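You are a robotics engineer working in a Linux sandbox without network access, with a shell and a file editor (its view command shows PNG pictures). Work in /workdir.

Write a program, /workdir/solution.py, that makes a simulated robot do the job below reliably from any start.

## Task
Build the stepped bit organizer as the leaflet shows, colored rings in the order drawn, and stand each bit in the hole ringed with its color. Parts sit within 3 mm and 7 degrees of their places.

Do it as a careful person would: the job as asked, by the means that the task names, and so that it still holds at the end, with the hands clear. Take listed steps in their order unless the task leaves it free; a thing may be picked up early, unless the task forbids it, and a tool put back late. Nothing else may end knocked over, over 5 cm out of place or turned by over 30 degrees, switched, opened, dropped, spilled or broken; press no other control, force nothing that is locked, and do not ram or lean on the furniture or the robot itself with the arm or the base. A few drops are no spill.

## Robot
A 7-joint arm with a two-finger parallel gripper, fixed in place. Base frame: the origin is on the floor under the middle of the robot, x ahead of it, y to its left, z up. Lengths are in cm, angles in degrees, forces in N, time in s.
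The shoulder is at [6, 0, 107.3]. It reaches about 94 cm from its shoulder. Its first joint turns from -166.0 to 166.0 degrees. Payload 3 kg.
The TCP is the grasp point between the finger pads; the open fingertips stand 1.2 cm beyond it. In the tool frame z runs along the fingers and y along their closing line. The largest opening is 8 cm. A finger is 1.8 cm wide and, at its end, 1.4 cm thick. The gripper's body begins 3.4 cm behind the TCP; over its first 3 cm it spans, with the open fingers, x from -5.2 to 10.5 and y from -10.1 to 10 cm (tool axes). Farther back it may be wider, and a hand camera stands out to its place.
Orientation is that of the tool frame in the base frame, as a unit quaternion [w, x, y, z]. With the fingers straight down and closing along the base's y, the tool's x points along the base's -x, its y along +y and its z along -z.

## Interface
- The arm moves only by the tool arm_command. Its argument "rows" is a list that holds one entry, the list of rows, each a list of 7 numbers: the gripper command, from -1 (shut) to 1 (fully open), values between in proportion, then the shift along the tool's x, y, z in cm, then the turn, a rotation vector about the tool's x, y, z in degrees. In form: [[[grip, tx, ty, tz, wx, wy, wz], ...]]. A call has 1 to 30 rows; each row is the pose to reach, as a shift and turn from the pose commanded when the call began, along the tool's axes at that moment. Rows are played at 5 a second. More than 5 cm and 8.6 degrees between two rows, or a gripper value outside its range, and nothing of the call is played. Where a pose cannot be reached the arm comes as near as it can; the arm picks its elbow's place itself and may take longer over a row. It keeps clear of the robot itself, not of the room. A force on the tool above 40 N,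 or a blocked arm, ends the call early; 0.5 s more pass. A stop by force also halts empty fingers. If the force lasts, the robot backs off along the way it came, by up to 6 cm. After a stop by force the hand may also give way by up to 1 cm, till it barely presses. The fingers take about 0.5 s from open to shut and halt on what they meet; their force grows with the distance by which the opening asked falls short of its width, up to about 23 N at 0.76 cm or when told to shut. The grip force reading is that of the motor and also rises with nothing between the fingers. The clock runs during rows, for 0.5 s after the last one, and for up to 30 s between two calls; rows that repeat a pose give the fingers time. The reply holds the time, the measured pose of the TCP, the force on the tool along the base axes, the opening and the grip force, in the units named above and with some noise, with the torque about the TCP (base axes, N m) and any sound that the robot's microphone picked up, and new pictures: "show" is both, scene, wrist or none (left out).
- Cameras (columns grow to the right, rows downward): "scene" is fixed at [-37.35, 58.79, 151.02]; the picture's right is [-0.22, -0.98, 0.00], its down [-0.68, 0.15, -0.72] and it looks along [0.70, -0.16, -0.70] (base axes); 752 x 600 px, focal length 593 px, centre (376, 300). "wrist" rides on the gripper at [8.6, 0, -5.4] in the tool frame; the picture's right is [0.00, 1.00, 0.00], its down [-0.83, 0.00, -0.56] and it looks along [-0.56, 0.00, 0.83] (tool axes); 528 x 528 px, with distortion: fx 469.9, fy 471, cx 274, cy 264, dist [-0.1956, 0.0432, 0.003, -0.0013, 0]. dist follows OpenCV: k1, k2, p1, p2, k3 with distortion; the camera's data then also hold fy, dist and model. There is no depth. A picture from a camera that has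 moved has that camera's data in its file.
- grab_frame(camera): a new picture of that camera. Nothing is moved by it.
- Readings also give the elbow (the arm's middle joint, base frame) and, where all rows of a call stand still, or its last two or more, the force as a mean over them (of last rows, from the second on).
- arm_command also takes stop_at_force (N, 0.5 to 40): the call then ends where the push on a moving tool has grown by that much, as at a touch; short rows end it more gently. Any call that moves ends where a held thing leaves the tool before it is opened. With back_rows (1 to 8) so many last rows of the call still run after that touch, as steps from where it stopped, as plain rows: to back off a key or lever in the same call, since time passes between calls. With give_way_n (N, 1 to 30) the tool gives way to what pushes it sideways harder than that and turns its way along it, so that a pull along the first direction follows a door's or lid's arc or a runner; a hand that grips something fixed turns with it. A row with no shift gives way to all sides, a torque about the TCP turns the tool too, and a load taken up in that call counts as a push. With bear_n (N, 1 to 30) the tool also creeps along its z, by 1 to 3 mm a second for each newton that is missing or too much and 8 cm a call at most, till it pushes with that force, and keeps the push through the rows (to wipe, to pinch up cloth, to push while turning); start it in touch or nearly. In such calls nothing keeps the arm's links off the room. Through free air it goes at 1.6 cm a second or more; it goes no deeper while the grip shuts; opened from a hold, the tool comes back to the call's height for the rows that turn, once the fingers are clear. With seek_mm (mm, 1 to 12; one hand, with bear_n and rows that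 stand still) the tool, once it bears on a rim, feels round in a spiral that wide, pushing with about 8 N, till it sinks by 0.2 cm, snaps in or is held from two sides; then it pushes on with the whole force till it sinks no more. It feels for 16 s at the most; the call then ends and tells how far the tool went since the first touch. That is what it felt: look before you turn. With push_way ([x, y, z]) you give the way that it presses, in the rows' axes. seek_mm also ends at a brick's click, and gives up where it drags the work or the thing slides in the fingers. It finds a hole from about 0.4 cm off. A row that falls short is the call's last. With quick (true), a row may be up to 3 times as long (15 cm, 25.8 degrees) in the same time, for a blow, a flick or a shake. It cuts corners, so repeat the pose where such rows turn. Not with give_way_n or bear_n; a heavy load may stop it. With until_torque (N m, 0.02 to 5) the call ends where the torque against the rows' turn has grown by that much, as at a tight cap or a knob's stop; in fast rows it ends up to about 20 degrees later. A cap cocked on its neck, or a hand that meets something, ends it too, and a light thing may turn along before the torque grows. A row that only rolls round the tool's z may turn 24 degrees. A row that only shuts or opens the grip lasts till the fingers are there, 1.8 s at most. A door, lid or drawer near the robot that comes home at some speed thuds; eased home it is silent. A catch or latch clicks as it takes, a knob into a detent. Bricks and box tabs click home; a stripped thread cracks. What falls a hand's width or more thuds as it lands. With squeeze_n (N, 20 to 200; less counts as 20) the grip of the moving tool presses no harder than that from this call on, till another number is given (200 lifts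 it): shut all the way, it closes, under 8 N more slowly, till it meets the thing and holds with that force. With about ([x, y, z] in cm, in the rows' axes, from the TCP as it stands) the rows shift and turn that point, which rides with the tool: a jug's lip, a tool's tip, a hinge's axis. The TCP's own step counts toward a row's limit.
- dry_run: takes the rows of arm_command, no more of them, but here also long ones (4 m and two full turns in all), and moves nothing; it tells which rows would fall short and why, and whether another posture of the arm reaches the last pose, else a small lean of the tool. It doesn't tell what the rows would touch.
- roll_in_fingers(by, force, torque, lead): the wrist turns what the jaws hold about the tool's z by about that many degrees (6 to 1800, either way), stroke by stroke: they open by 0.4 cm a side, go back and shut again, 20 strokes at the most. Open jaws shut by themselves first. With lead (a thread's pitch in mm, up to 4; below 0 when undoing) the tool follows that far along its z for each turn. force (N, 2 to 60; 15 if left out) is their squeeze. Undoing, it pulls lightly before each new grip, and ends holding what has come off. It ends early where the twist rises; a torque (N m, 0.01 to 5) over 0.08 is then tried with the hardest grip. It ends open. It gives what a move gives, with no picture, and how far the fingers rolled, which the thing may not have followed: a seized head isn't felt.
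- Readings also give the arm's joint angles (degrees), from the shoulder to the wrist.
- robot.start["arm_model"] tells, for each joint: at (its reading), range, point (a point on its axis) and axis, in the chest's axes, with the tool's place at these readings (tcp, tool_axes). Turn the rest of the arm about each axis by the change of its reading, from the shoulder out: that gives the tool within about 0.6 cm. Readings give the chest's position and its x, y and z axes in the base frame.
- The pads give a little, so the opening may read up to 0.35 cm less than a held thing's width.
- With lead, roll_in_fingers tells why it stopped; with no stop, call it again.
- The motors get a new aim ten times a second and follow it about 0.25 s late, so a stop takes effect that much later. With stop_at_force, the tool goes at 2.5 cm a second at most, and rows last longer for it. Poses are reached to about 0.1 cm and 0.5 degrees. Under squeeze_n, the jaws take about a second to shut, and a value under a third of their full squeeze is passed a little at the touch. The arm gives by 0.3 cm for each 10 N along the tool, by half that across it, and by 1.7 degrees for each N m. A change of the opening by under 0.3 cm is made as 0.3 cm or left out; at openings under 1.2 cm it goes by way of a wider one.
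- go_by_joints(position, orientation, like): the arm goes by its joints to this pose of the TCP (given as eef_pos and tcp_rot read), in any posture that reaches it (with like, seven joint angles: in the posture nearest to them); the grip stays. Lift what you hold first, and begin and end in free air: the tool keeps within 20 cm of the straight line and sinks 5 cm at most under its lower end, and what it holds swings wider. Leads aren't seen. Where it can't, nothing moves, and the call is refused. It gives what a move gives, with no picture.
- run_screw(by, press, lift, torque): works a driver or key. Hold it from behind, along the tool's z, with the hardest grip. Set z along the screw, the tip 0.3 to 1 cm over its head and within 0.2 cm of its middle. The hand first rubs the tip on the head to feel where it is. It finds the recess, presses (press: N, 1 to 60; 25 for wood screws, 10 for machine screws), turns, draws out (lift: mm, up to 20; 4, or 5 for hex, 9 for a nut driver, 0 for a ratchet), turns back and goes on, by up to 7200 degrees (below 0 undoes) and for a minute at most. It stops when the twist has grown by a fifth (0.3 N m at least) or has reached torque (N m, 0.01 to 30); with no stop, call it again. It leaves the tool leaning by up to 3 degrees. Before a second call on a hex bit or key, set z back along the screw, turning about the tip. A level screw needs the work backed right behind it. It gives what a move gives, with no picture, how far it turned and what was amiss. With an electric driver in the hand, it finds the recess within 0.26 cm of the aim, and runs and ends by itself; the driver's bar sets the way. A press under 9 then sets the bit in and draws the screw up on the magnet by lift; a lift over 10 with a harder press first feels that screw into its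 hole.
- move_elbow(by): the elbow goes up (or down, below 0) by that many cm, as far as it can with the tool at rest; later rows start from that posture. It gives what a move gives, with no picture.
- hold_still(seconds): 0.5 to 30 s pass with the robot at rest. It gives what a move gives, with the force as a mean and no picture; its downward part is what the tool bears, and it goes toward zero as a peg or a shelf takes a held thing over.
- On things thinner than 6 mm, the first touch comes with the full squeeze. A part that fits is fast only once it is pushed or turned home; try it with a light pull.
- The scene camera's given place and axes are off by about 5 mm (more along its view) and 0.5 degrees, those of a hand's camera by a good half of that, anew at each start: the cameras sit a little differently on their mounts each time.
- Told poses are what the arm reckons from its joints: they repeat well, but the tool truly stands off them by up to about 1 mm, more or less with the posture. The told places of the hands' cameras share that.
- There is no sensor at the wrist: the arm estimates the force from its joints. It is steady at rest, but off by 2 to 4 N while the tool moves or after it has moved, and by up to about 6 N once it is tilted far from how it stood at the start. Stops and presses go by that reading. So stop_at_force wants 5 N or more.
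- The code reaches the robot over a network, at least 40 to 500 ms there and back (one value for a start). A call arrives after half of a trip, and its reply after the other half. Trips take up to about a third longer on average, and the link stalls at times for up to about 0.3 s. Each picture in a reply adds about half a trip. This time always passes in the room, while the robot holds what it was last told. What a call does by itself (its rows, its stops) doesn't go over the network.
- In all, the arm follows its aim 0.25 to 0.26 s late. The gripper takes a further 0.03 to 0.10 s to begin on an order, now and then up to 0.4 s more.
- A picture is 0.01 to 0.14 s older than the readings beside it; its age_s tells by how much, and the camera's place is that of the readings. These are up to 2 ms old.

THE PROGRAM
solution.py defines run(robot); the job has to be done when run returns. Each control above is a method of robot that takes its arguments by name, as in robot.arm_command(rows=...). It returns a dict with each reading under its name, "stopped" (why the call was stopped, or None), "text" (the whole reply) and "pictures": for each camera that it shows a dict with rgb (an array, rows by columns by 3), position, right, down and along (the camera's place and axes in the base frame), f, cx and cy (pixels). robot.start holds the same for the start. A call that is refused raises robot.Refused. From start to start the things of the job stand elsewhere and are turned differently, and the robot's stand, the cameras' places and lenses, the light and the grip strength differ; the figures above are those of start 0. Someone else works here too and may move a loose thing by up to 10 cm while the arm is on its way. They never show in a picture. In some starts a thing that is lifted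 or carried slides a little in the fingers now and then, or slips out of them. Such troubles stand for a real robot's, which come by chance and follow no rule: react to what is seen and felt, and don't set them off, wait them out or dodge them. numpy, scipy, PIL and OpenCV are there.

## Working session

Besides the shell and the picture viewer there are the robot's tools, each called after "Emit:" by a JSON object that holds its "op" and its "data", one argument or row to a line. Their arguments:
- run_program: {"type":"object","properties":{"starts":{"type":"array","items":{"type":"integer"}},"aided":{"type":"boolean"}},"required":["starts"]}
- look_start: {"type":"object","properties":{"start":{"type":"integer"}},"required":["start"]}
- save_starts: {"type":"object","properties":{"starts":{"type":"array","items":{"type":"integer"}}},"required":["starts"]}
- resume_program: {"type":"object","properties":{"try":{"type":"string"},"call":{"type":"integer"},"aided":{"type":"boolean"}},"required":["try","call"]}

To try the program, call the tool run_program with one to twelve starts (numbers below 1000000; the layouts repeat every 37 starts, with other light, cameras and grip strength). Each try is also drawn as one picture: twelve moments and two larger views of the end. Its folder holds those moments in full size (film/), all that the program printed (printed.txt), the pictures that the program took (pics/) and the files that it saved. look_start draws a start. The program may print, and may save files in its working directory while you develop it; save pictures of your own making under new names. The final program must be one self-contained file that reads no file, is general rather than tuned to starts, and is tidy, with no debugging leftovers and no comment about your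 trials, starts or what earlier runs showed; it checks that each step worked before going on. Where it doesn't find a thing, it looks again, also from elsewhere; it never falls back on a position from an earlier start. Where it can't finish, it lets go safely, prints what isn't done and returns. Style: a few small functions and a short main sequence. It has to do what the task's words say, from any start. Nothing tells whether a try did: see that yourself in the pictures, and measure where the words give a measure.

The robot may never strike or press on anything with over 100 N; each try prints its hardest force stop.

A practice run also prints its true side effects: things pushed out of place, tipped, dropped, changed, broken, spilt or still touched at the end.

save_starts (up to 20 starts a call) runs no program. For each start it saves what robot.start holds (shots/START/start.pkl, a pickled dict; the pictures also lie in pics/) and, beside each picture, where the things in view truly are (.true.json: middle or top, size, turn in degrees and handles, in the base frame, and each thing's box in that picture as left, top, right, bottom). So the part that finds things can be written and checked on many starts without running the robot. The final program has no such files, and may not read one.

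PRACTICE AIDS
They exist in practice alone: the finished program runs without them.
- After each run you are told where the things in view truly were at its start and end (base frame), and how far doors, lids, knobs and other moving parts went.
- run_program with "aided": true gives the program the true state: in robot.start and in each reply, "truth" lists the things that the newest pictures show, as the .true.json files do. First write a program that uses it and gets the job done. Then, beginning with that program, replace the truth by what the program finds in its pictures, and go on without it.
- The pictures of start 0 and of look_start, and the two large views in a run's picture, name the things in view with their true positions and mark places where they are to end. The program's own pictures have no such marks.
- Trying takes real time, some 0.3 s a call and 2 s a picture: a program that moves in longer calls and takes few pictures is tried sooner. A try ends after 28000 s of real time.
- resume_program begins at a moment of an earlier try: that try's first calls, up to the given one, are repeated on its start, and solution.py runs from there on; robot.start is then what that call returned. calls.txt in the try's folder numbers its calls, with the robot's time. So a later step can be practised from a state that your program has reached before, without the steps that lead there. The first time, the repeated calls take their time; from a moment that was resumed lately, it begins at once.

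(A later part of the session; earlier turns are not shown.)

Emit:
{"op": "run_program", "data": {
  "starts": [5,9,7,21,8,31]
}}

```text
start 5: the program ran to its end; ended at 1174 s after 534 calls; force stops 1, the hardest at 40 N; side effects: none; picture: runs/020_start5/film.png
truly, at the start (base frame, cm): stepped side middle [68.6, 10.5, 78.6], turned -90.0 degrees; stepped side middle [68.6, -26.5, 78.6], turned -90.0 degrees; pink cone stone middle [71.0, -38.0, 78.7], turned -90.0 degrees; green barrel stone middle [60.0, -43.0, 78.5], turned -90.0 degrees; orange bullet stone middle [76.5, -33.0, 78.7], turned -90.0 degrees; blue wheel stone middle [60.0, -33.0, 78.1], turned -90.0 degrees; grey cup stone middle [65.5, -43.0, 78.3], turned -90.0 degrees; five hole rail middle [68.6, 22.5, 76.5], turned 0.0 degrees; brown coarse drum middle [76.5, -38.0, 78.4], turned -90.0 degrees; black fine drum middle [65.5, -33.0, 78.3], turned -90.0 degrees; red flap sander middle [71.0, -43.0, 78.1], turned -90.0 degrees; purple abrasive buff middle [60.0, -38.0, 78.2], turned -90.0 degrees; four hole rail middle [73.7, 33.8, 75.7], turned -180.0 degrees; white felt bob middle [71.0, -33.0, 78.3], turned -90.0 degrees; yellow cotton mop middle [76.5, -43.0, 78.2], turned -90.0 degrees; teal rubber point middle [65.5, -38.0, 78.8], turned -90.0 degrees
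truly, at the end (base frame, cm): stepped side middle [71.8, 3.9, 80.4], turned -90.0 degrees; stepped side middle [71.9, -19.9, 80.4], turned -90.0 degrees; pink cone stone middle [67.2, 0.8, 81.8], turned -90.0 degrees; green barrel stone middle [67.2, -3.6, 81.6], turned 46.0 degrees; orange bullet stone middle [67.3, -8.1, 81.8], turned -94.0 degrees; blue wheel stone middle [67.3, -12.4, 81.1], turned -90.0 degrees; grey cup stone middle [67.3, -16.8, 81.4], turned -90.0 degrees; five hole rail middle [67.3, -8.0, 79.6], turned -90.0 degrees; brown coarse drum middle [71.8, -0.2, 83.9], turned -90.0 degrees; black fine drum middle [71.8, -5.4, 83.8], turned 174.0 degrees; red flap sander middle [71.9, -10.6, 83.6], turned -90.0 degrees; purple abrasive buff middle [71.9, -15.8, 83.7], turned -90.0 degrees; four hole rail middle [71.8, -8.0, 82.0], turned -90.0 degrees; white felt bob middle [80.5, -21.9, 76.5], turned -46.0 degrees; yellow cotton mop middle [76.4, -8.1, 86.0], turned -90.0 degrees; teal rubber point middle [76.5, -14.4, 86.7], turned -90.0 degrees
install white bit: dropped on purpose
install white bit: no grip reaches it
install white bit: no grip reaches it
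install white bit: no grip reaches it
install white bit: no grip reaches it
install white bit: no grip reaches it
install white bit: no grip reaches it
install white bit: no grip reaches it
install black bit: dropped on purpose
install green bit: dropped on purpose
install green bit: it is not where it was
install white bit: no grip reaches it
install white bit: no grip reaches it
install white bit: no grip reaches it
install white bit: no grip reaches it
Not done: white bit

start 9: the program ran to its end; ended at 1287 s after 907 calls; force stops 0; side effects: none; picture: runs/020_start9/film.png
truly, at the start (base frame, cm): stepped side middle [41.1, 63.0, 78.6], turned -45.0 degrees; stepped side middle [67.2, 36.8, 78.6], turned -45.0 degrees; pink cone stone middle [77.1, 30.5, 78.7], turned -45.0 degrees; green barrel stone middle [72.8, 19.1, 78.5], turned -45.0 degrees; orange bullet stone middle [77.4, 37.9, 78.7], turned -45.0 degrees; blue wheel stone middle [65.8, 26.2, 78.1], turned -45.0 degrees; grey cup stone middle [76.7, 23.0, 78.3], turned -45.0 degrees; five hole rail middle [32.6, 71.5, 76.5], turned 45.0 degrees; brown coarse drum middle [81.0, 34.3, 78.4], turned -45.0 degrees; black fine drum middle [69.6, 30.1, 78.3], turned -45.0 degrees; red flap sander middle [80.6, 26.9, 78.1], turned -45.0 degrees; purple abrasive buff middle [69.3, 22.7, 78.2], turned -45.0 degrees; four hole rail middle [22.7, 84.4, 76.0], turned -37.0 degrees; white felt bob middle [73.5, 34.0, 78.3], turned -45.0 degrees; yellow cotton mop middle [84.5, 30.8, 78.2], turned -45.0 degrees; teal rubber point middle [73.2, 26.6, 78.8], turned -45.0 degrees
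truly, at the end (base frame, cm): stepped side middle [47.9, 60.5, 80.4], turned -45.0 degrees; stepped side middle [64.8, 43.7, 80.4], turned -45.0 degrees; pink cone stone middle [46.8, 55.1, 81.8], turned -44.0 degrees; green barrel stone middle [69.0, 29.4, 78.1], turned -41.0 degrees; orange bullet stone middle [53.1, 48.9, 81.8], turned -47.0 degrees; blue wheel stone middle [56.2, 45.8, 81.1], turned -45.0 degrees; grey cup stone middle [59.3, 42.7, 81.4], turned -45.0 degrees; five hole rail middle [53.1, 48.9, 79.6], turned -45.0 degrees; brown coarse drum middle [50.9, 57.6, 83.9], turned -45.0 degrees; black fine drum middle [46.5, 76.9, 76.1], turned -44.0 degrees; red flap sander middle [58.2, 50.3, 83.6], turned -45.0 degrees; purple abrasive buff middle [61.9, 46.6, 83.7], turned -45.0 degrees; four hole rail middle [56.4, 52.1, 82.0], turned -45.0 degrees; white felt bob middle [72.2, 44.5, 76.5], turned -151.0 degrees; yellow cotton mop middle [59.6, 55.4, 86.0], turned -31.0 degrees; teal rubber point middle [64.1, 50.9, 86.7], turned -19.0 degrees
install four hole rail: no grip reaches it
install four hole rail: no grip reaches it
install four hole rail: no grip reaches it
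install four hole rail: no grip reaches it
install four hole rail: no grip reaches it
install four hole rail: no grip reaches it
install four hole rail: no grip reaches it
install four hole rail: no grip reaches it
install four hole rail: stopped in row 6: the held thing left the tool; the commanded pose is now the measured one
install three hole rail: stopped in row 6: the held thing left the tool; the commanded pose is now the measured one
install white bit: dropped on purpose
install white bit: no grip reaches it
install white bit: no grip reaches it
install white bit: no grip reaches it
install black bit: dropped on purpose
install black bit: stopped in row 22: the held thing left the tool; the commanded pose is now the measured one
survey_base: there is no viewpoint
survey_block: there is no viewpoint
install black bit: no grip reaches it
install black bit: no grip reaches it
install green bit: dropped on purpose
install green bit: it is not seen the same way twice
install green bit: it is not seen the same way twice
install green bit: it is not seen the same way twice
Not done: white bit, black bit, green bit

start 7: the program ran to its end; ended at 2631 s after 1240 calls; force stops 0; side effects: none; picture: runs/020_start7/film.png
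truly, at the start (base frame, cm): stepped side middle [41.1, 48.9, 78.6], turned -45.0 degrees; stepped side middle [67.2, 22.7, 78.6], turned -45.0 degrees; pink cone stone middle [77.1, 16.3, 78.7], turned -45.0 degrees; green barrel stone middle [72.8, 5.0, 78.5], turned -45.0 degrees; orange bullet stone middle [77.4, 23.7, 78.7], turned -45.0 degrees; blue wheel stone middle [65.8, 12.1, 78.1], turned -45.0 degrees; grey cup stone middle [76.7, 8.9, 78.3], turned -45.0 degrees; five hole rail middle [32.6, 57.3, 76.5], turned 45.0 degrees; brown coarse drum middle [81.0, 20.2, 78.4], turned -45.0 degrees; black fine drum middle [69.6, 16.0, 78.3], turned -45.0 degrees; red flap sander middle [80.6, 12.8, 78.1], turned -45.0 degrees; purple abrasive buff middle [69.3, 8.5, 78.2], turned -45.0 degrees; four hole rail middle [25.4, 69.2, 75.7], turned -145.0 degrees; white felt bob middle [73.5, 19.8, 78.3], turned -45.0 degrees; yellow cotton mop middle [84.5, 16.7, 78.2], turned -45.0 degrees; teal rubber point middle [73.2, 12.4, 78.8], turned -45.0 degrees
truly, at the end (base frame, cm): stepped side middle [48.0, 46.3, 80.4], turned -45.0 degrees; stepped side middle [64.8, 29.5, 80.4], turned -45.0 degrees; pink cone stone middle [72.6, 30.1, 76.3], turned 0.0 degrees; green barrel stone middle [50.1, 37.7, 81.6], turned -45.0 degrees; orange bullet stone middle [53.2, 34.6, 81.8], turned 70.0 degrees; blue wheel stone middle [56.3, 31.5, 81.1], turned -45.0 degrees; grey cup stone middle [59.4, 28.5, 81.4], turned -45.0 degrees; five hole rail middle [53.1, 34.7, 79.6], turned -45.0 degrees; brown coarse drum middle [50.9, 43.4, 83.9], turned -45.0 degrees; black fine drum middle [54.5, 39.8, 83.8], turned -45.0 degrees; red flap sander middle [58.3, 36.1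, 83.6], turned -45.0 degrees; purple abrasive buff middle [75.7, 32.8, 76.2], turned 87.0 degrees; four hole rail middle [56.4, 37.9, 82.0], turned -45.0 degrees; white felt bob middle [55.1, 45.6, 86.1], turned -45.0 degrees; yellow cotton mop middle [59.6, 41.2, 86.0], turned -45.0 degrees; teal rubber point middle [64.2, 36.7, 86.7], turned -45.0 degrees
install purple bit: dropped on purpose
install purple bit: it is not found
install purple bit: it is not found
install purple bit: it is not found
install purple bit: it is not found
install purple bit: it is not found
install purple bit: it is not found
install purple bit: it is not found
install pink bit: dropped on purpose
install pink bit: no grip reaches it
install orange bit: dropped on purpose
install orange bit: it is not found
install pink bit: no grip reaches it
install pink bit: no grip reaches it
install orange bit: it is not found
install orange bit: it is not found
install pink bit: no grip reaches it
install pink bit: no grip reaches it
install orange bit: it is not found
install orange bit: it is not found
install pink bit: no grip reaches it
install pink bit: no grip reaches it
install purple bit: it is not found
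install purple bit: it is not found
install purple bit: it is not found
install purple bit: it is not found
install pink bit: no grip reaches it
install pink bit: no grip reaches it
install pink bit: no grip reaches it
install pink bit: no grip reaches it
Not done: purple bit, pink bit

start 21: the program ran to its end; ended at 1721 s after 589 calls; force stops 0; side effects: none; picture: runs/020_start21/film.png
truly, at the start (base frame, cm): stepped side middle [48.2, 55.9, 78.6], turned -45.0 degrees; stepped side middle [74.3, 29.8, 78.6], turned -45.0 degrees; pink cone stone middle [84.1, 23.4, 78.7], turned -45.0 degrees; green barrel stone middle [79.9, 12.1, 78.5], turned -45.0 degrees; orange bullet stone middle [84.5, 30.8, 78.7], turned -45.0 degrees; blue wheel stone middle [72.8, 19.1, 78.1], turned -45.0 degrees; grey cup stone middle [83.8, 16.0, 78.3], turned -45.0 degrees; five hole rail middle [44.3, 69.1, 76.5], turned -131.0 degrees; brown coarse drum middle [88.0, 27.3, 78.4], turned -45.0 degrees; black fine drum middle [76.7, 23.0, 78.3], turned -45.0 degrees; red flap sander middle [87.7, 19.8, 78.1], turned -45.0 degrees; purple abrasive buff middle [76.4, 15.6, 78.2], turned -45.0 degrees; four hole rail middle [28.0, 73.6, 76.0], turned -174.0 degrees; white felt bob middle [80.6, 26.9, 78.3], turned -45.0 degrees; yellow cotton mop middle [91.6, 23.7, 78.2], turned -45.0 degrees; teal rubber point middle [80.2, 19.5, 78.8], turned -45.0 degrees
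truly, at the end (base frame, cm): stepped side middle [55.1, 53.4, 80.4], turned -45.0 degrees; stepped side middle [71.9, 36.6, 80.4], turned -45.0 degrees; pink cone stone middle [54.0, 47.9, 81.8], turned -31.0 degrees; green barrel stone middle [57.1, 44.8, 81.6], turned -45.0 degrees; orange bullet stone middle [60.3, 41.8, 81.8], turned -31.0 degrees; blue wheel stone middle [75.0, 28.1, 76.5], turned -35.0 degrees; grey cup stone middle [66.5, 35.5, 81.4], turned -45.0 degrees; five hole rail middle [60.3, 41.7, 79.6], turned -45.0 degrees; brown coarse drum middle [69.1, 22.8, 76.2], turned -59.0 degrees; black fine drum middle [61.7, 46.8, 83.8], turned -31.0 degrees; red flap sander middle [65.4, 43.1, 83.6], turned -30.0 degrees; purple abrasive buff middle [69.0, 39.4, 83.7], turned -45.0 degrees; four hole rail middle [63.5, 45.0, 82.0], turned -45.0 degrees; white felt bob middle [62.3, 52.7, 86.1], turned -45.0 degrees; yellow cotton mop middle [78.9, 24.6, 79.7], turned -82.0 degrees; teal rubber point middle [71.3, 43.6, 86.7], turned -45.0 degrees
install yellow bit: no grip reaches it
install yellow bit: no grip reaches it
install yellow bit: no grip reaches it
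install yellow bit: dropped on purpose
install yellow bit: no grip reaches it
install yellow bit: no grip reaches it
make_room yellow bit: no grip reaches it
install yellow bit: no grip reaches it
make_room yellow bit: no grip reaches it
install yellow bit: no grip reaches it
make_room yellow bit: no grip reaches it
install brown bit: no grip reaches it
install brown bit: no grip reaches it
install brown bit: dropped on purpose
install brown bit: it is not where it was
install brown bit: no grip reaches it
make_room brown bit: dropped on purpose
install brown bit: no grip reaches it
install brown bit: no grip reaches it
install brown bit: no grip reaches it
install orange bit: no grip reaches it
install orange bit: no grip reaches it
install blue bit: no grip reaches it
install blue bit: no grip reaches it
install orange bit: it is not where it was
install blue bit: no grip reaches it
install blue bit: no grip reaches it
install blue bit: no grip reaches it
install blue bit: no grip reaches it
install blue bit: no grip reaches it
install blue bit: no grip reaches it
install yellow bit: no grip reaches it
install yellow bit: no grip reaches it
install yellow bit: no grip reaches it
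install yellow bit: no grip reaches it
install brown bit: no grip reaches it
install brown bit: no grip reaches it
install brown bit: no grip reaches it
install brown bit: no grip reaches it
install blue bit: no grip reaches it
install blue bit: no grip reaches it
install blue bit: no grip reaches it
install blue bit: no grip reaches it
Not done: yellow bit, brown bit, blue bit

start 8: the program ran to its end; ended at 1897 s after 572 calls; force stops 0; side effects: none; picture: runs/020_start8/film.png
truly, at the start (base frame, cm): stepped side middle [34.0, 55.9, 78.6], turned -45.0 degrees; stepped side middle [60.2, 29.8, 78.6], turned -45.0 degrees; pink cone stone middle [70.0, 23.4, 78.7], turned -45.0 degrees; green barrel stone middle [65.8, 12.1, 78.5], turned -45.0 degrees; orange bullet stone middle [70.4, 30.8, 78.7], turned -45.0 degrees; blue wheel stone middle [58.7, 19.1, 78.1], turned -45.0 degrees; grey cup stone middle [69.7, 16.0, 78.3], turned -45.0 degrees; five hole rail middle [28.1, 72.3, 76.5], turned 45.0 degrees; brown coarse drum middle [73.9, 27.3, 78.4], turned -45.0 degrees; black fine drum middle [62.6, 23.0, 78.3], turned -45.0 degrees; red flap sander middle [73.5, 19.8, 78.1], turned -45.0 degrees; purple abrasive buff middle [62.2, 15.6, 78.2], turned -45.0 degrees; four hole rail middle [16.6, 72.6, 75.0], turned -134.0 degrees; white felt bob middle [66.5, 26.9, 78.3], turned -45.0 degrees; yellow cotton mop middle [77.4, 23.7, 78.2], turned -45.0 degrees; teal rubber point middle [66.1, 19.5, 78.8], turned -45.0 degrees
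truly, at the end (base frame, cm): stepped side middle [40.9, 53.5, 80.4], turned -45.0 degrees; stepped side middle [57.7, 36.6, 80.4], turned -45.0 degrees; pink cone stone middle [59.8, 31.7, 76.3], turned -24.0 degrees; green barrel stone middle [42.9, 44.8, 81.6], turned -45.0 degrees; orange bullet stone middle [67.8, 34.7, 76.2], turned -30.0 degrees; blue wheel stone middle [49.2, 38.6, 81.1], turned -45.0 degrees; grey cup stone middle [52.2, 35.6, 81.4], turned -60.0 degrees; five hole rail middle [46.0, 41.8, 79.6], turned -45.0 degrees; brown coarse drum middle [43.8, 50.6, 83.9], turned -45.0 degrees; black fine drum middle [47.4, 46.9, 83.8], turned -45.0 degrees; red flap sander middle [51.1, 43.2, 83.6], turned -45.0 degrees; purple abrasive buff middle [54.9, 39.6, 85.3], turned -123.0 degrees; four hole rail middle [49.3, 45.1, 82.0], turned -45.0 degrees; white felt bob middle [48.0, 52.8, 86.1], turned -45.0 degrees; yellow cotton mop middle [52.6, 48.3, 86.0], turned -45.0 degrees; teal rubber point middle [57.0, 43.8, 86.7], turned -45.0 degrees
install five hole rail: stopped in row 6: the held thing left the tool; the commanded pose is now the measured one
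install five hole rail: stopped in row 5: the held thing left the tool; the commanded pose is now the measured one
install four hole rail: it has slipped out of the fingers
install purple bit: dropped on purpose
install purple bit: no grip reaches it
install purple bit: no grip reaches it
make_room purple bit: dropped on purpose
install purple bit: it is not where it was
install purple bit: it is not where it was
install purple bit: no grip reaches it
install pink bit: dropped on purpose
install pink bit: no grip reaches it
install orange bit: no grip reaches it
install orange bit: no grip reaches it
install pink bit: no grip reaches it
install pink bit: no grip reaches it
install orange bit: no grip reaches it
install orange bit: no grip reaches it
install pink bit: no grip reaches it
install pink bit: no grip reaches it
install orange bit: no grip reaches it
install orange bit: no grip reaches it
install pink bit: no grip reaches it
install pink bit: no grip reaches it
install orange bit: no grip reaches it
install orange bit: no grip reaches it
install purple bit: no grip reaches it
install purple bit: no grip reaches it
install purple bit: no grip reaches it
install purple bit: no grip reaches it
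install pink bit: no grip reaches it
install pink bit: no grip reaches it
install orange bit: no grip reaches it
install orange bit: no grip reaches it
install pink bit: no grip reaches it
install pink bit: no grip reaches it
install orange bit: no grip reaches it
install orange bit: no grip reaches it
Not done: purple bit, pink bit, orange bit

start 31: the program ran to its end; ended at 2627 s after 1201 calls; force stops 0; side effects: none; picture: runs/020_start31/film.png
truly, at the start (base frame, cm): stepped side middle [37.5, 59.5, 78.6], turned -45.0 degrees; stepped side middle [63.7, 33.3, 78.6], turned -45.0 degrees; pink cone stone middle [73.5, 26.9, 78.7], turned -45.0 degrees; green barrel stone middle [69.3, 15.6, 78.5], turned -45.0 degrees; orange bullet stone middle [73.9, 34.3, 78.7], turned -45.0 degrees; blue wheel stone middle [62.2, 22.7, 78.1], turned -45.0 degrees; grey cup stone middle [73.2, 19.5, 78.3], turned -45.0 degrees; five hole rail middle [29.1, 68.0, 76.5], turned 45.0 degrees; brown coarse drum middle [77.4, 30.8, 78.4], turned -45.0 degrees; black fine drum middle [66.1, 26.6, 78.3], turned -45.0 degrees; red flap sander middle [77.1, 23.4, 78.1], turned -45.0 degrees; purple abrasive buff middle [65.8, 19.1, 78.2], turned -45.0 degrees; four hole rail middle [24.6, 72.4, 76.5], turned 45.0 degrees; white felt bob middle [70.0, 30.4, 78.3], turned -45.0 degrees; yellow cotton mop middle [81.0, 27.3, 78.2], turned -45.0 degrees; teal rubber point middle [69.6, 23.0, 78.8], turned -45.0 degrees
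truly, at the end (base frame, cm): stepped side middle [44.5, 57.1, 80.4], turned -45.0 degrees; stepped side middle [61.3, 40.2, 80.4], turned -45.0 degrees; pink cone stone middle [43.4, 51.6, 81.8], turned -50.0 degrees; green barrel stone middle [46.4, 48.5, 81.6], turned -45.0 degrees; orange bullet stone middle [49.6, 45.5, 81.8], turned -45.0 degrees; blue wheel stone middle [52.7, 42.3, 81.1], turned -45.0 degrees; grey cup stone middle [74.0, 19.4, 79.3], turned -51.0 degrees; five hole rail middle [49.6, 45.4, 79.6], turned -45.0 degrees; brown coarse drum middle [47.4, 54.1, 83.9], turned -45.0 degrees; black fine drum middle [51.1, 50.6, 83.8], turned -90.0 degrees; red flap sander middle [81.5, 30.0, 79.7], turned -125.0 degrees; purple abrasive buff middle [58.4, 43.2, 83.7], turned -45.0 degrees; four hole rail middle [52.9, 48.7, 82.0], turned -45.0 degrees; white felt bob middle [51.6, 56.4, 86.1], turned -45.0 degrees; yellow cotton mop middle [56.1, 51.9, 86.0], turned -45.0 degrees; teal rubber point middle [66.8, 24.2, 78.1], turned -41.0 degrees
install teal bit: dropped on purpose
install teal bit: no grip reaches it
install teal bit: no grip reaches it
install teal bit: it is not where it was
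install teal bit: no grip reaches it
install teal bit: it is not seen the same way twice
install teal bit: it is not seen the same way twice
install teal bit: it is not seen the same way twice
install red bit: dropped on purpose
install red bit: no grip reaches it
install red bit: no grip reaches it
install red bit: no grip reaches it
install red bit: no grip reaches it
install red bit: no grip reaches it
install red bit: no grip reaches it
install red bit: no grip reaches it
install grey bit: dropped on purpose
install grey bit: it is not where it was
install grey bit: it is not where it was
install grey bit: it is not found
install grey bit: it is not found
install grey bit: it is not found
install grey bit: it is not where it was
install grey bit: it is not where it was
install teal bit: it is not seen the same way twice
install teal bit: it is not seen the same way twice
install teal bit: it is not seen the same way twice
install teal bit: it is not seen the same way twice
install red bit: no grip reaches it
install red bit: no grip reaches it
install red bit: no grip reaches it
install red bit: no grip reaches it
install grey bit: it is not where it was
install grey bit: it is not found
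install grey bit: it is not found
install grey bit: it is not where it was
Not done: teal bit, red bit, grey bit
```

```bash
cd /workdir && ls && wc -l src/*.py && cat build.sh && cat src/a_model.py src/b_kit.py
```

```text
ba0.py
ba1.py
build.sh
dbg.py
devtail.py
ed.py
ex_reach.py
ex_seek.py
ex_wiggle.py
exlib.py
explore1.py
fitheads.py
geo.py
heads.py
notes.txt
pics
runs
sab.py
shots
slides.py
sol.py
solution.py
src
start0
stats.py
t_bits.py
t_bits2.py
t_col.py
t_hold.py
t_plan.py
t_plan2.py
t_rails.py
t_search.py
t_side.py
t_station.py
tmp
tools_bright.py
tools_montage.py
zoom.py
  178 src/a_model.py
  214 src/b_kit.py
  273 src/c_vision.py
  119 src/d_arm.py
  260 src/e_job.py
  314 src/f_plan.py
 1358 total
#!/bin/bash
cd /workdir; cat src/[a-z]_*.py devtail.py > sol.py; cp sol.py solution.py; python -c "import sol"
"""Builds the stepped bit organizer and stands each bit in the hole ringed with its colour.

Lengths are in cm and angles in degrees. A pose is a 4 x 4 matrix, in the robot's base frame unless
said otherwise. Every part is located by fitting the edges of its model to the hand camera's
pictures: before it is taken, while it is held and after it has been set down.
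"""
from collections import namedtuple
from functools import cached_property
from itertools import chain, islice, product

import cv2
import numpy as np
from numpy.linalg import inv, norm
from scipy.ndimage import gaussian_filter1d
from scipy.optimize import least_squares, linear_sum_assignment
from scipy.spatial.transform import Rotation


# ------------------------------------------------------------------------------------------ poses

def shift(x=0.0, y=0.0, z=0.0):
    pose = np.eye(4)
    pose[:3, 3] = x, y, z
    return pose


def turn(x=0.0, y=0.0, z=0.0):
    pose = np.eye(4)
    pose[:3, :3] = cv2.Rodrigues(np.radians([x, y, z]))[0]
    return pose


def from_vector(vector):
    return shift(*vector[:3]) @ turn(*vector[3:6])


def to_vector(pose):
    return np.r_[pose[:3, 3], Rotation.from_matrix(pose[:3, :3]).as_rotvec(degrees=True)]


def apply(pose, points):
    return np.asarray(points, float) @ pose[:3, :3].T + pose[:3, 3]


def bearing(vector):
    return np.degrees(np.arctan2(vector[1], vector[0]))


def lean(pose):
    """The angle between the pose's z axis and the vertical."""
    return np.degrees(np.arccos(np.clip(pose[2, 2], -1, 1)))


def wrap(angle):
    return (angle + 180) % 360 - 180


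def near(pose, other, distance, angle):
    difference = to_vector(inv(pose) @ other)
    return norm(difference[:3]) < distance and norm(difference[3:]) < angle


def circle(radius, count=12):
    angles = np.linspace(0, 2 * np.pi, count, endpoint=False)
    return radius * np.c_[np.cos(angles), np.sin(angles), 0 * angles]


# ----------------------------------------------------------------------------------------- shapes

class Solid:
    """A box, or a cylinder about its z axis."""

    def __init__(self, pose, half, is_round=False):
        self.pose, self.half, self.is_round = pose, np.array(half, float), is_round
        self.inverse = inv(pose)

    def moved(self, pose):
        return Solid(pose @ self.pose, self.half, self.is_round)

    def distance(self, points):
        local = apply(self.inverse, points)
        beyond = np.abs(local) - self.half
        if self.is_round:
            beyond = np.c_[norm(local[:, :2], axis=1) - self.half[0], beyond[:, 2]]
        return norm(np.maximum(beyond, 0), axis=1) + np.minimum(beyond.max(1), 0)

    def hides(self, points, eye, margin):
        """Whether the solid, grown by the margin, stands between each point and the eye."""
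        start = apply(self.inverse, eye)
        way = apply(self.inverse, points) - start + 1e-9
        half = self.half + margin
        ends = np.array([-half - start, half - start])[:, None] / way
        enter, leave = ends.min(0).max(1), ends.max(0).min(1)
        if self.is_round:
            square = (way[:, :2] ** 2).sum(1)
            middle = -way[:, :2] @ start[:2] / square
            chord = np.sqrt(np.maximum(middle ** 2 - (start[:2] @ start[:2] - half[0] ** 2) / square, 0))
            enter, leave = np.maximum(enter, middle - chord), np.minimum(leave, middle + chord)
        return np.maximum(enter, 0) < np.minimum(leave, 1 - 4 * max(margin, 0) / norm(way, axis=1))

    def skin(self, step):
        """Points on the surface of the solid's box."""
        axes = [np.linspace(-h, h, int(2 * h / step) + 2) for h in self.half]
        points = np.array(list(product(*axes)))
        return apply(self.pose, points[(np.abs(points) >= self.half).any(1)])


def clearance(points, solids):
    """The least distance between the points and the solids, as far as it is under 3 cm."""
    middle = points.mean(0, keepdims=True)
    reach = norm(points - middle, axis=1).max() + 3
    return min([3] + [solid.distance(points).min() for solid in solids if solid.distance(middle)[0] < reach])


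def box(x, y, z):
    return Solid(shift(*np.mean([x, y, z], 1)), np.ptp([x, y, z], axis=1) / 2)


def rod(radius, z, y=0.0):
    return Solid(shift(0, y, np.mean(z)), (radius, radius, np.ptp(z) / 2), True)


def solids_of(pieces):
    """The solids of (shape, pose) pieces."""
    return [solid.moved(pose) for shape, pose in pieces for solid in shape.solids]


def loop(corners):
    return list(zip(corners, np.roll(corners, 1, axis=0)))


def rectangle(x, y, z):
    return loop([(x[0], y[0], z), (x[1], y[0], z), (x[1], y[1], z), (x[0], y[1], z)])


def prism(x, section):
    """The edges of a section in y and z that is drawn out along x."""
    near, far = ([(end, y, z) for y, z in section] for end in x)
    return loop(near) + loop(far) + list(zip(near, far))


class Shape:
    """Solids, and the edges that show: lines, level circles (x, y, z, r) and the flanks of round
    pieces, which are given by their two rims."""

    def __init__(self, solids, lines=(), circles=(), flanks=()):
        self.solids, self.lines, self.circles, self.flanks = solids, list(lines), circles, flanks

    def at(self, pose):
        return solids_of([(self, pose)])

    @cached_property
    def skin(self):
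        return np.vstack([solid.skin(0.7) for solid in self.solids])

    def flank_lines(self, eye):
        for (x, y, z0, r0), (_, _, z1, r1) in self.flanks:
            across = eye[:2] - (x, y)
            cosine = (r0 + (r1 - r0) / (z1 - z0) * (eye[2] - z0)) / norm(across)
            for sign in (-1, 1) if abs(cosine) < 1 else ():
                angle = np.radians(bearing(across)) + sign * np.arccos(cosine)
                yield [(x + r * np.cos(angle), y + r * np.sin(angle), z) for z, r in ((z0, r0), (z1, r1))]

    def outline(self, eye):
        """Points on the edges that face the eye and the edges' directions, in the shape's frame."""
        points, tangents = [], []
        for a, b in np.array(self.lines + list(self.flank_lines(eye)), float):
            count = int(norm(b - a) / (0.01 * norm((a + b) / 2 - eye)))
            points.append(np.linspace(a, b, count + 2)[1:-1])
            tangents.append(np.tile((b - a) / norm(b - a), (count, 1)))
        for x, y, z, r in self.circles:
            count = int(700 * r / norm(eye - (x, y, z)))
            spokes = circle(1, count if count > 5 else 0)
            points.append(spokes * r + (x, y, z))
            tangents.append(np.cross((0, 0, 1), spokes))
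        points, tangents = np.vstack(points), np.vstack(tangents)
        shown = ~np.any([solid.hides(points, eye, -0.02) for solid in self.solids], axis=0)
        return points[shown], tangents[shown]


# ---------------------------------------------------------------------------------------- the kit

# The station's frame lies in the middle of the base's top: x runs to the right, y to the leaflet.
BASE_HEIGHT, MAT_Z, BENCH_Z = 77.4, -1.9, -3.4
SLOT_X, SLOT_DEPTH, STEP_LENGTH, STEP_RISE, PEG_HEIGHT = 11.9, 1.2, 4.6, 2.4, 1.2
RAIL_HALF, RAIL_HEIGHT, RING_RADIUS = (13.1, 1.6), 2.0, 1.2
HOLE_DEPTH, SHANK_RADIUS, SHANK_LENGTH, HEAD_MIDDLE = 1.6, 0.16, 3.3, 3.85
BLOCK_PLACE = shift(30, -3.25, 0.1)
BLOCK_HOLES = [shift(x, y, -HOLE_DEPTH) for x, y in product((-5, 0, 5), (-8.25, -2.75, 2.75, 8.25))]

# The leaflet's rails from the front to the back: the rings' pitch and their colours from the left.
LEAFLET = {"five hole rail": (4.4, ("pink", "green", "orange", "blue", "grey")),
           "four hole rail": (5.2, ("brown", "black", "red", "purple")),
           "three hole rail": (6.4, ("white", "yellow", "teal"))}

# Each head's profile as (height over the tip, radius).
HEADS = {"pink": ((3.3, 0.8), (4.23, 0.8), (5.5, 0.2)),
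         "green": ((3.3, 0.65), (5.1, 0.65)),
         "orange": ((3.3, 0.7), (4.72, 0.7), (5.5, 0.2)),
         "blue": ((3.3, 0.95), (4.2, 0.95)),
         "grey": ((3.3, 0.5), (3.7, 0.8), (4.7, 0.8)),
         "brown": ((3.3, 0.75), (4.9, 0.75)),
         "black": ((3.3, 0.65), (4.7, 0.65)),
         "red": ((3.3, 1.1), (4.3, 1.1)),
         "purple": ((3.3, 0.9), (3.5, 1.1), (4.3, 1.1), (4.5, 0.9)),
         "white": ((3.3, 1.0), (4.6, 1.0)),
         "yellow": ((3.3, 1.0), (3.5, 1.2), (4.2, 1.2), (4.4, 1.0)),
         "teal": ((3.3, 0.65), (4.52, 0.65), (5.7, 0.2))}

# Colours against the pale wood, as logarithms: of the green light, of red to green and of blue to green.
COLOURS = {"pink": (-0.8, 0.65, 0.85), "green": (-0.2, -1.45, -0.15), "orange": (-0.9, 0.85, -0.55),
           "blue": (-0.7, -1.1, 1.8), "grey": (-0.2, -0.4, 0.7), "brown": (-1.2, 0.2, 0.35),
           "black": (-1.5, -0.4, 0.7), "red": (-1.2, 1.35, 0.55), "purple": (-0.9, 0.1, 1.8),
           "white": (0.8, -0.4, 0.6), "yellow": (0.6, -0.1, -1.3), "teal": (-0.8, -1.55, 0.55),
           "wood": (0, 0, 0), "mat": (-1.4, -0.85, 0.5), "bench": (-0.9, 0.1, 0.05)}


def slab_shape(half, depth, marks=(), circles=()):
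    """A box under its frame's origin, with further lines and circles on it."""
    x, y = (-half[0], half[0]), (-half[1], half[1])
    edges = prism(x, [(y[0], 0), (y[1], 0), (y[1], -depth), (y[0], -depth)])
    return Shape([box(x, y, (-depth, 0))], edges + list(marks), circles)


def side_shape():
    """A stepped side over the middle of its foot; the steps rise along y."""
    ends, tops = STEP_LENGTH * (np.arange(4) - 1.5), STEP_RISE * np.arange(1, 4)
    section = [(ends[0], 0)] + [(ends[i + k], tops[i]) for i in range(3) for k in (0, 1)] + [(ends[3], 0)]
    solids = [box((-0.6, 0.6), (ends[i], ends[3]), (0, tops[i])) for i in range(3)]
    solids += [rod(0.29, (top, top + PEG_HEIGHT), end + STEP_LENGTH / 2) for end, top in zip(ends, tops)]
    return Shape(solids, prism((-0.585, 0.585), section))


def ring_places(rail):
    pitch, colours = LEAFLET[rail]
    return {colour: pitch * (i - (len(colours) - 1) / 2) for i, colour in enumerate(colours)}


def rail_shape(rail):
    circles = [(x, 0, 0, r) for x in ring_places(rail).values() for r in (RING_RADIUS, 0.36)]
    return slab_shape(RAIL_HALF, RAIL_HEIGHT, circles=circles)


def bit_shape(colour):
    """A bit that stands on the tip of its shank. The tip's small rim counts sixfold, since the aim
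    depends on it; a cone meets its cylinder without a visible edge."""
    rims = [(0, 0, z, r) for z, r in HEADS[colour]]
    shank = [(0, 0, z, SHANK_RADIUS) for z in (0, SHANK_LENGTH)]
    flanks = [shank] + list(zip(rims, rims[1:]))
    slices = [np.linspace(a, b, 2 + int(abs(a[3] - b[3]) / 0.25)) for a, b in flanks]
    solids = [rod(min(a[3], b[3]), (a[2], b[2])) for ends in slices for a, b in zip(ends, ends[1:])]
    return Shape(solids, circles=shank[:1] * 6 + (rims[::2] if len(rims) == 3 else rims), flanks=flanks)


BASE = slab_shape((13.8, 8.2), 1.8, [line for x in (-SLOT_X, SLOT_X)
                                     for line in rectangle((x - 0.64, x + 0.64), (-6.95, 6.95), 0)])
BLOCK = slab_shape((7.5, 10.75), 2.0)
MAT = box((-40, 40), (-20.2, 9.8), (BENCH_Z, MAT_Z))
FURNITURE = [MAT, box((-70, 70), (-22, 33), (BENCH_Z - 8, BENCH_Z)), box((-99, 99), (31, 40), (BENCH_Z, 60)),
             box((-23, 23), (-0.5, 1), (0, 33)).moved(shift(0, 13, BENCH_Z) @ turn(x=-33))]
HEADROOM = box((-70, 70), (-22, 33), (BENCH_Z, 0.3))

# The hand, in the tool's frame.
FINGERS_DOWN = turn(y=180)
CAMERA_MOUNT = shift(8.62, 0, -5.42) @ turn(y=-34.22) @ turn(z=90)
HAND_BODY = [box((-2.1, 2.1), (-10.1, 10.1), (-10, -3.5)), box((-5.2, -2.1), (-1.5, 1.5), (-8.5, -4.3)),
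             box((-1.5, 1.5), (-1.5, 1.5), (-2.6, 0)).moved(CAMERA_MOUNT), box((-4.5, 4.5), (-4.5, 4.5), (-16, -10))]
BODY_SKIN = np.vstack([solid.skin(0.8) for solid in HAND_BODY] + [box((-8, 8), (-8, 8), (-28, -16)).skin(3)])
FINGER = [box((-0.9, 0.9), (0, 1.4), (-0.8, 1.2)), box((-1, 1), (0.8, 2.1), (-2.0, -0.8)),
          box((-1.1, 1.1), (0, 2.7), (-3.6, -2.0))]
FINGER_SKIN = np.vstack([solid.skin(0.4) for solid in FINGER])


def finger_poses(opening):
    return [turn(z=angle) @ shift(y=opening / 2) for angle in (0, 180)]


def finger_skin(opening):
    return np.vstack([apply(pose, FINGER_SKIN) for pose in finger_poses(opening)])


# ------------------------------------------------------------------------------------------ parts

# The tool's pose on a part, the part's width there, a cost, and whether the pads lie flat on it.
Grip = namedtuple("Grip", "pose width cost square", defaults=[True])

# Where a part is put, how far it sinks in there, and the (shape, pose) pairs that the camera aims by.
Place = namedtuple("Place", "pose entry marks", defaults=[0, ()])


def variants(pose, width, cost, pitches, square=True):
    """A grip with the camera to either side, and pitched about the closing line."""
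    return [Grip(pose @ FINGERS_DOWN @ turn(z=flip) @ turn(y=pitch), width, cost + abs(pitch) / 20, square)
            for flip in (0, 180) for pitch in pitches]


class Part:
    """A loose part with its goal on the base. While its pose is None, `lost` tells where to look first.

    entry, hover, play: how far it sinks into its place, how high it waits over it and how far it may be off
    aside: where the hand stands to see the place beside the held part
    lies, attitudes: how it may be found lying, and how it may be set down to be taken anew
    """
    proof, spins, rings = 0.5, [np.eye(4)], ()
    rest_spots = [shift(x, y, MAT_Z) @ turn(z=angle + flip) for flip in (0, 180)
                  for x, y, angle in ((-34, -5, 90), (-22, -14, 0), (-8, -14, 0), (8, -14, 0), (22, -14, 0))]

    def __init__(self, name, shape, goal):
        self.name, self.shape, self.goal = name, shape, goal
        self.pose, self.lost, self.done = None, None, False

    def lose(self, pose):
        self.pose, self.lost, self.done = None, pose, False

    def swatches(self, pose):
        """Coloured patches, each as its colour, a circle of points on it, and points on plain wood beside it."""
        return []

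    def miss(self, pose, wanted):
        """How far the part's key points lie from where they are wanted, at the most, along each axis."""
        return np.abs(apply(inv(wanted) @ pose, self.key_points) - self.key_points).max(0)

    def grounded(self, attitude):
        """The pose in that attitude that stands on the origin."""
        points = apply(attitude, self.shape.skin)
        return shift(*-(points.min(0) + points.max(0))[:2] / 2, -points[:, 2].min()) @ attitude


class Side(Part):
    entry, hover, play, aside = SLOT_DEPTH, 0.35, 0.06, shift(4.5, 2.5, -1.5)
    key_points, spread = np.array([(0, -6.9, 0), (0, 6.9, 0)]), (0.1, 0.1, 0.05, 0.3, 0.5, 0.3)
    sight, level, wide_spread = 40, MAT_Z, (0.6, 0.6, 0.6, 4, 4, 4)
    lies, attitudes = [turn(y=angle) for angle in (0, 62, -62, 90, -90, 35, -35)], [turn(z=90)]
    grips = variants(shift(0, 3.6, 5.8) @ turn(z=90), 1.2, 0, (0, 15, -15, 30))
    grips += [grip for sign, (angle, lift) in product((-1, 1), ((15, 0), (30, 0.3), (42, 0.5), (42, 1.05), (52, 1.05)))
              for grip in variants(shift(sign * lift, 4.6, 6.4) @ turn(y=sign * angle), STEP_LENGTH, lift, [0], False)]

    def __init__(self, name, sign):
        super().__init__(name, side_shape(), shift(sign * SLOT_X, 0, -SLOT_DEPTH))
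        self.parking = shift(sign * 18.5, -3, -3)


class Rail(Part):
    entry, hover, play, aside = PEG_HEIGHT, 0.4, 0.1, shift(6, 3.5, -4)
    key_points, spread = np.array([(x, 0, -RAIL_HEIGHT) for x in (-SLOT_X, SLOT_X)]), (0.3, 0.3, 0.3, 4, 1, 1)
    sight, level, wide_spread = 48, MAT_Z - 0.5, (0.5, 0.5, 0.6, 6, 2, 1.5)
    lies = [turn(x=angle) for angle in (0, 28, -28, 90, -90, 180)]
    attitudes = [turn(x=angle) for angle in (0, 46, -46)]
    faces = [shift(z=-1) @ turn(x=90 * k) @ shift(z=(1.0, 1.6)[k % 2]) for k in range(4)]
    slants = [*product((0, 12, -12, 22, -22), (0.1, 0.5)), (0, 0.87)]
    grips = [grip for x in (0, 3, -3, 6, -6) for grip in variants(shift(x, 0, -0.35), 3.2, abs(x) / 3, (0, 15, -15, 30))]
    grips += [grip for (k, face), x, (roll, z) in product(enumerate(faces), (0, 4, -4, 8, -8), slants)
              for grip in variants(face @ shift(x, 0, z) @ turn(x=roll), (3.2, 2.0)[k % 2] + abs(roll) / 45,
                                   abs(x) / 3 + abs(roll) / 4 + 9 * z, (0, 15, -15, 30), False)]

    def __init__(self, name, step):
        height = STEP_RISE * (step + 1) - SLOT_DEPTH + RAIL_HEIGHT
        super().__init__(name, rail_shape(name), shift(0, STEP_LENGTH * (step - 1), height))
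        self.rings = [(colour, rod(RING_RADIUS, (0, 0.01)).moved(shift(x))) for colour, x in ring_places(name).items()]

    def swatches(self, pose):
        beside = np.vstack([circle(0.3, 6) + (x, 0, 0) for x in (-1.7, 1.7)])
        return [("wood" if k else colour, *(apply(pose @ face @ shift(x), points) for points in (circle(0.75), beside)))
                for k, face in enumerate(self.faces) for colour, x in ring_places(self.name).items()]


class Bit(Part):
    entry, hover, play, aside = HOLE_DEPTH, 0.85, 0.15, shift(2, 0, -6)
    key_points, spread = np.zeros((1, 3)), (0.12, 0.12, 0.02, 1.0, 1.0, 0.01)
    sight, proof, wide_spread = 26, 0.42, (0.3, 0.3, 0.3, 9, 9, 0.01)
    spins = [turn(z=angle) for angle in range(0, 360, 15)]
    lies = [turn(z=heading) @ turn(y=-tilt) for tilt, step in ((90, 24), (120, 30), (60, 36), (150, 60), (180, 360))
            for heading in range(0, 360, step)]
    attitudes = [turn(y=-90), turn(y=-115)]
    rest_spots = [shift(x, -6, MAT_Z) @ turn(z=105) for x in (-27, -34)]

    def __init__(self, colour, rail):
        self.colour, self.rail, self.hole = colour, rail, shift(ring_places(rail.name)[colour], 0, -HOLE_DEPTH)
        super().__init__(colour + " bit", bit_shape(colour), rail.goal @ self.hole)
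        heights, radii = np.transpose(HEADS[colour][::-1])
        self.crown = circle(0.45) + (0, 0, np.interp(0.45, radii[:2], heights[:2]) if radii[0] < 0.45 else heights[0])
        head, width = shift(z=HEAD_MIDDLE), 2 * max(radii)
        self.grips = [Grip(head @ FINGERS_DOWN @ turn(y=pitch) @ shift(z=-0.35), width, abs(pitch) / 10)
                      for pitch in (0, -8, -15, 12, 20, 28, 36, 42, 48)]
        self.grips += [Grip(head @ FINGERS_DOWN @ turn(y=pitch) @ turn(z=skew) @ shift(z=-back), width + abs(skew) / 60,
                            5 + 4 * back + abs(skew) / 8, 0 < pitch < 75 and not skew)
                       for pitch in (60, 66, 72, 90, 105, 120, 140, -75, -90, -105, -120, -140, -160)
                       for skew in (0, 20, -20, 40, -40) for back in (0.35, 0.6, 0.8, 0.95)]

    def swatches(self, pose):
        wood = circle(1.42) + (0, 0, HOLE_DEPTH + 0.03)
        return [(self.colour, apply(pose, self.crown), apply(pose, wood))] if lean(pose) < 10 else []
```

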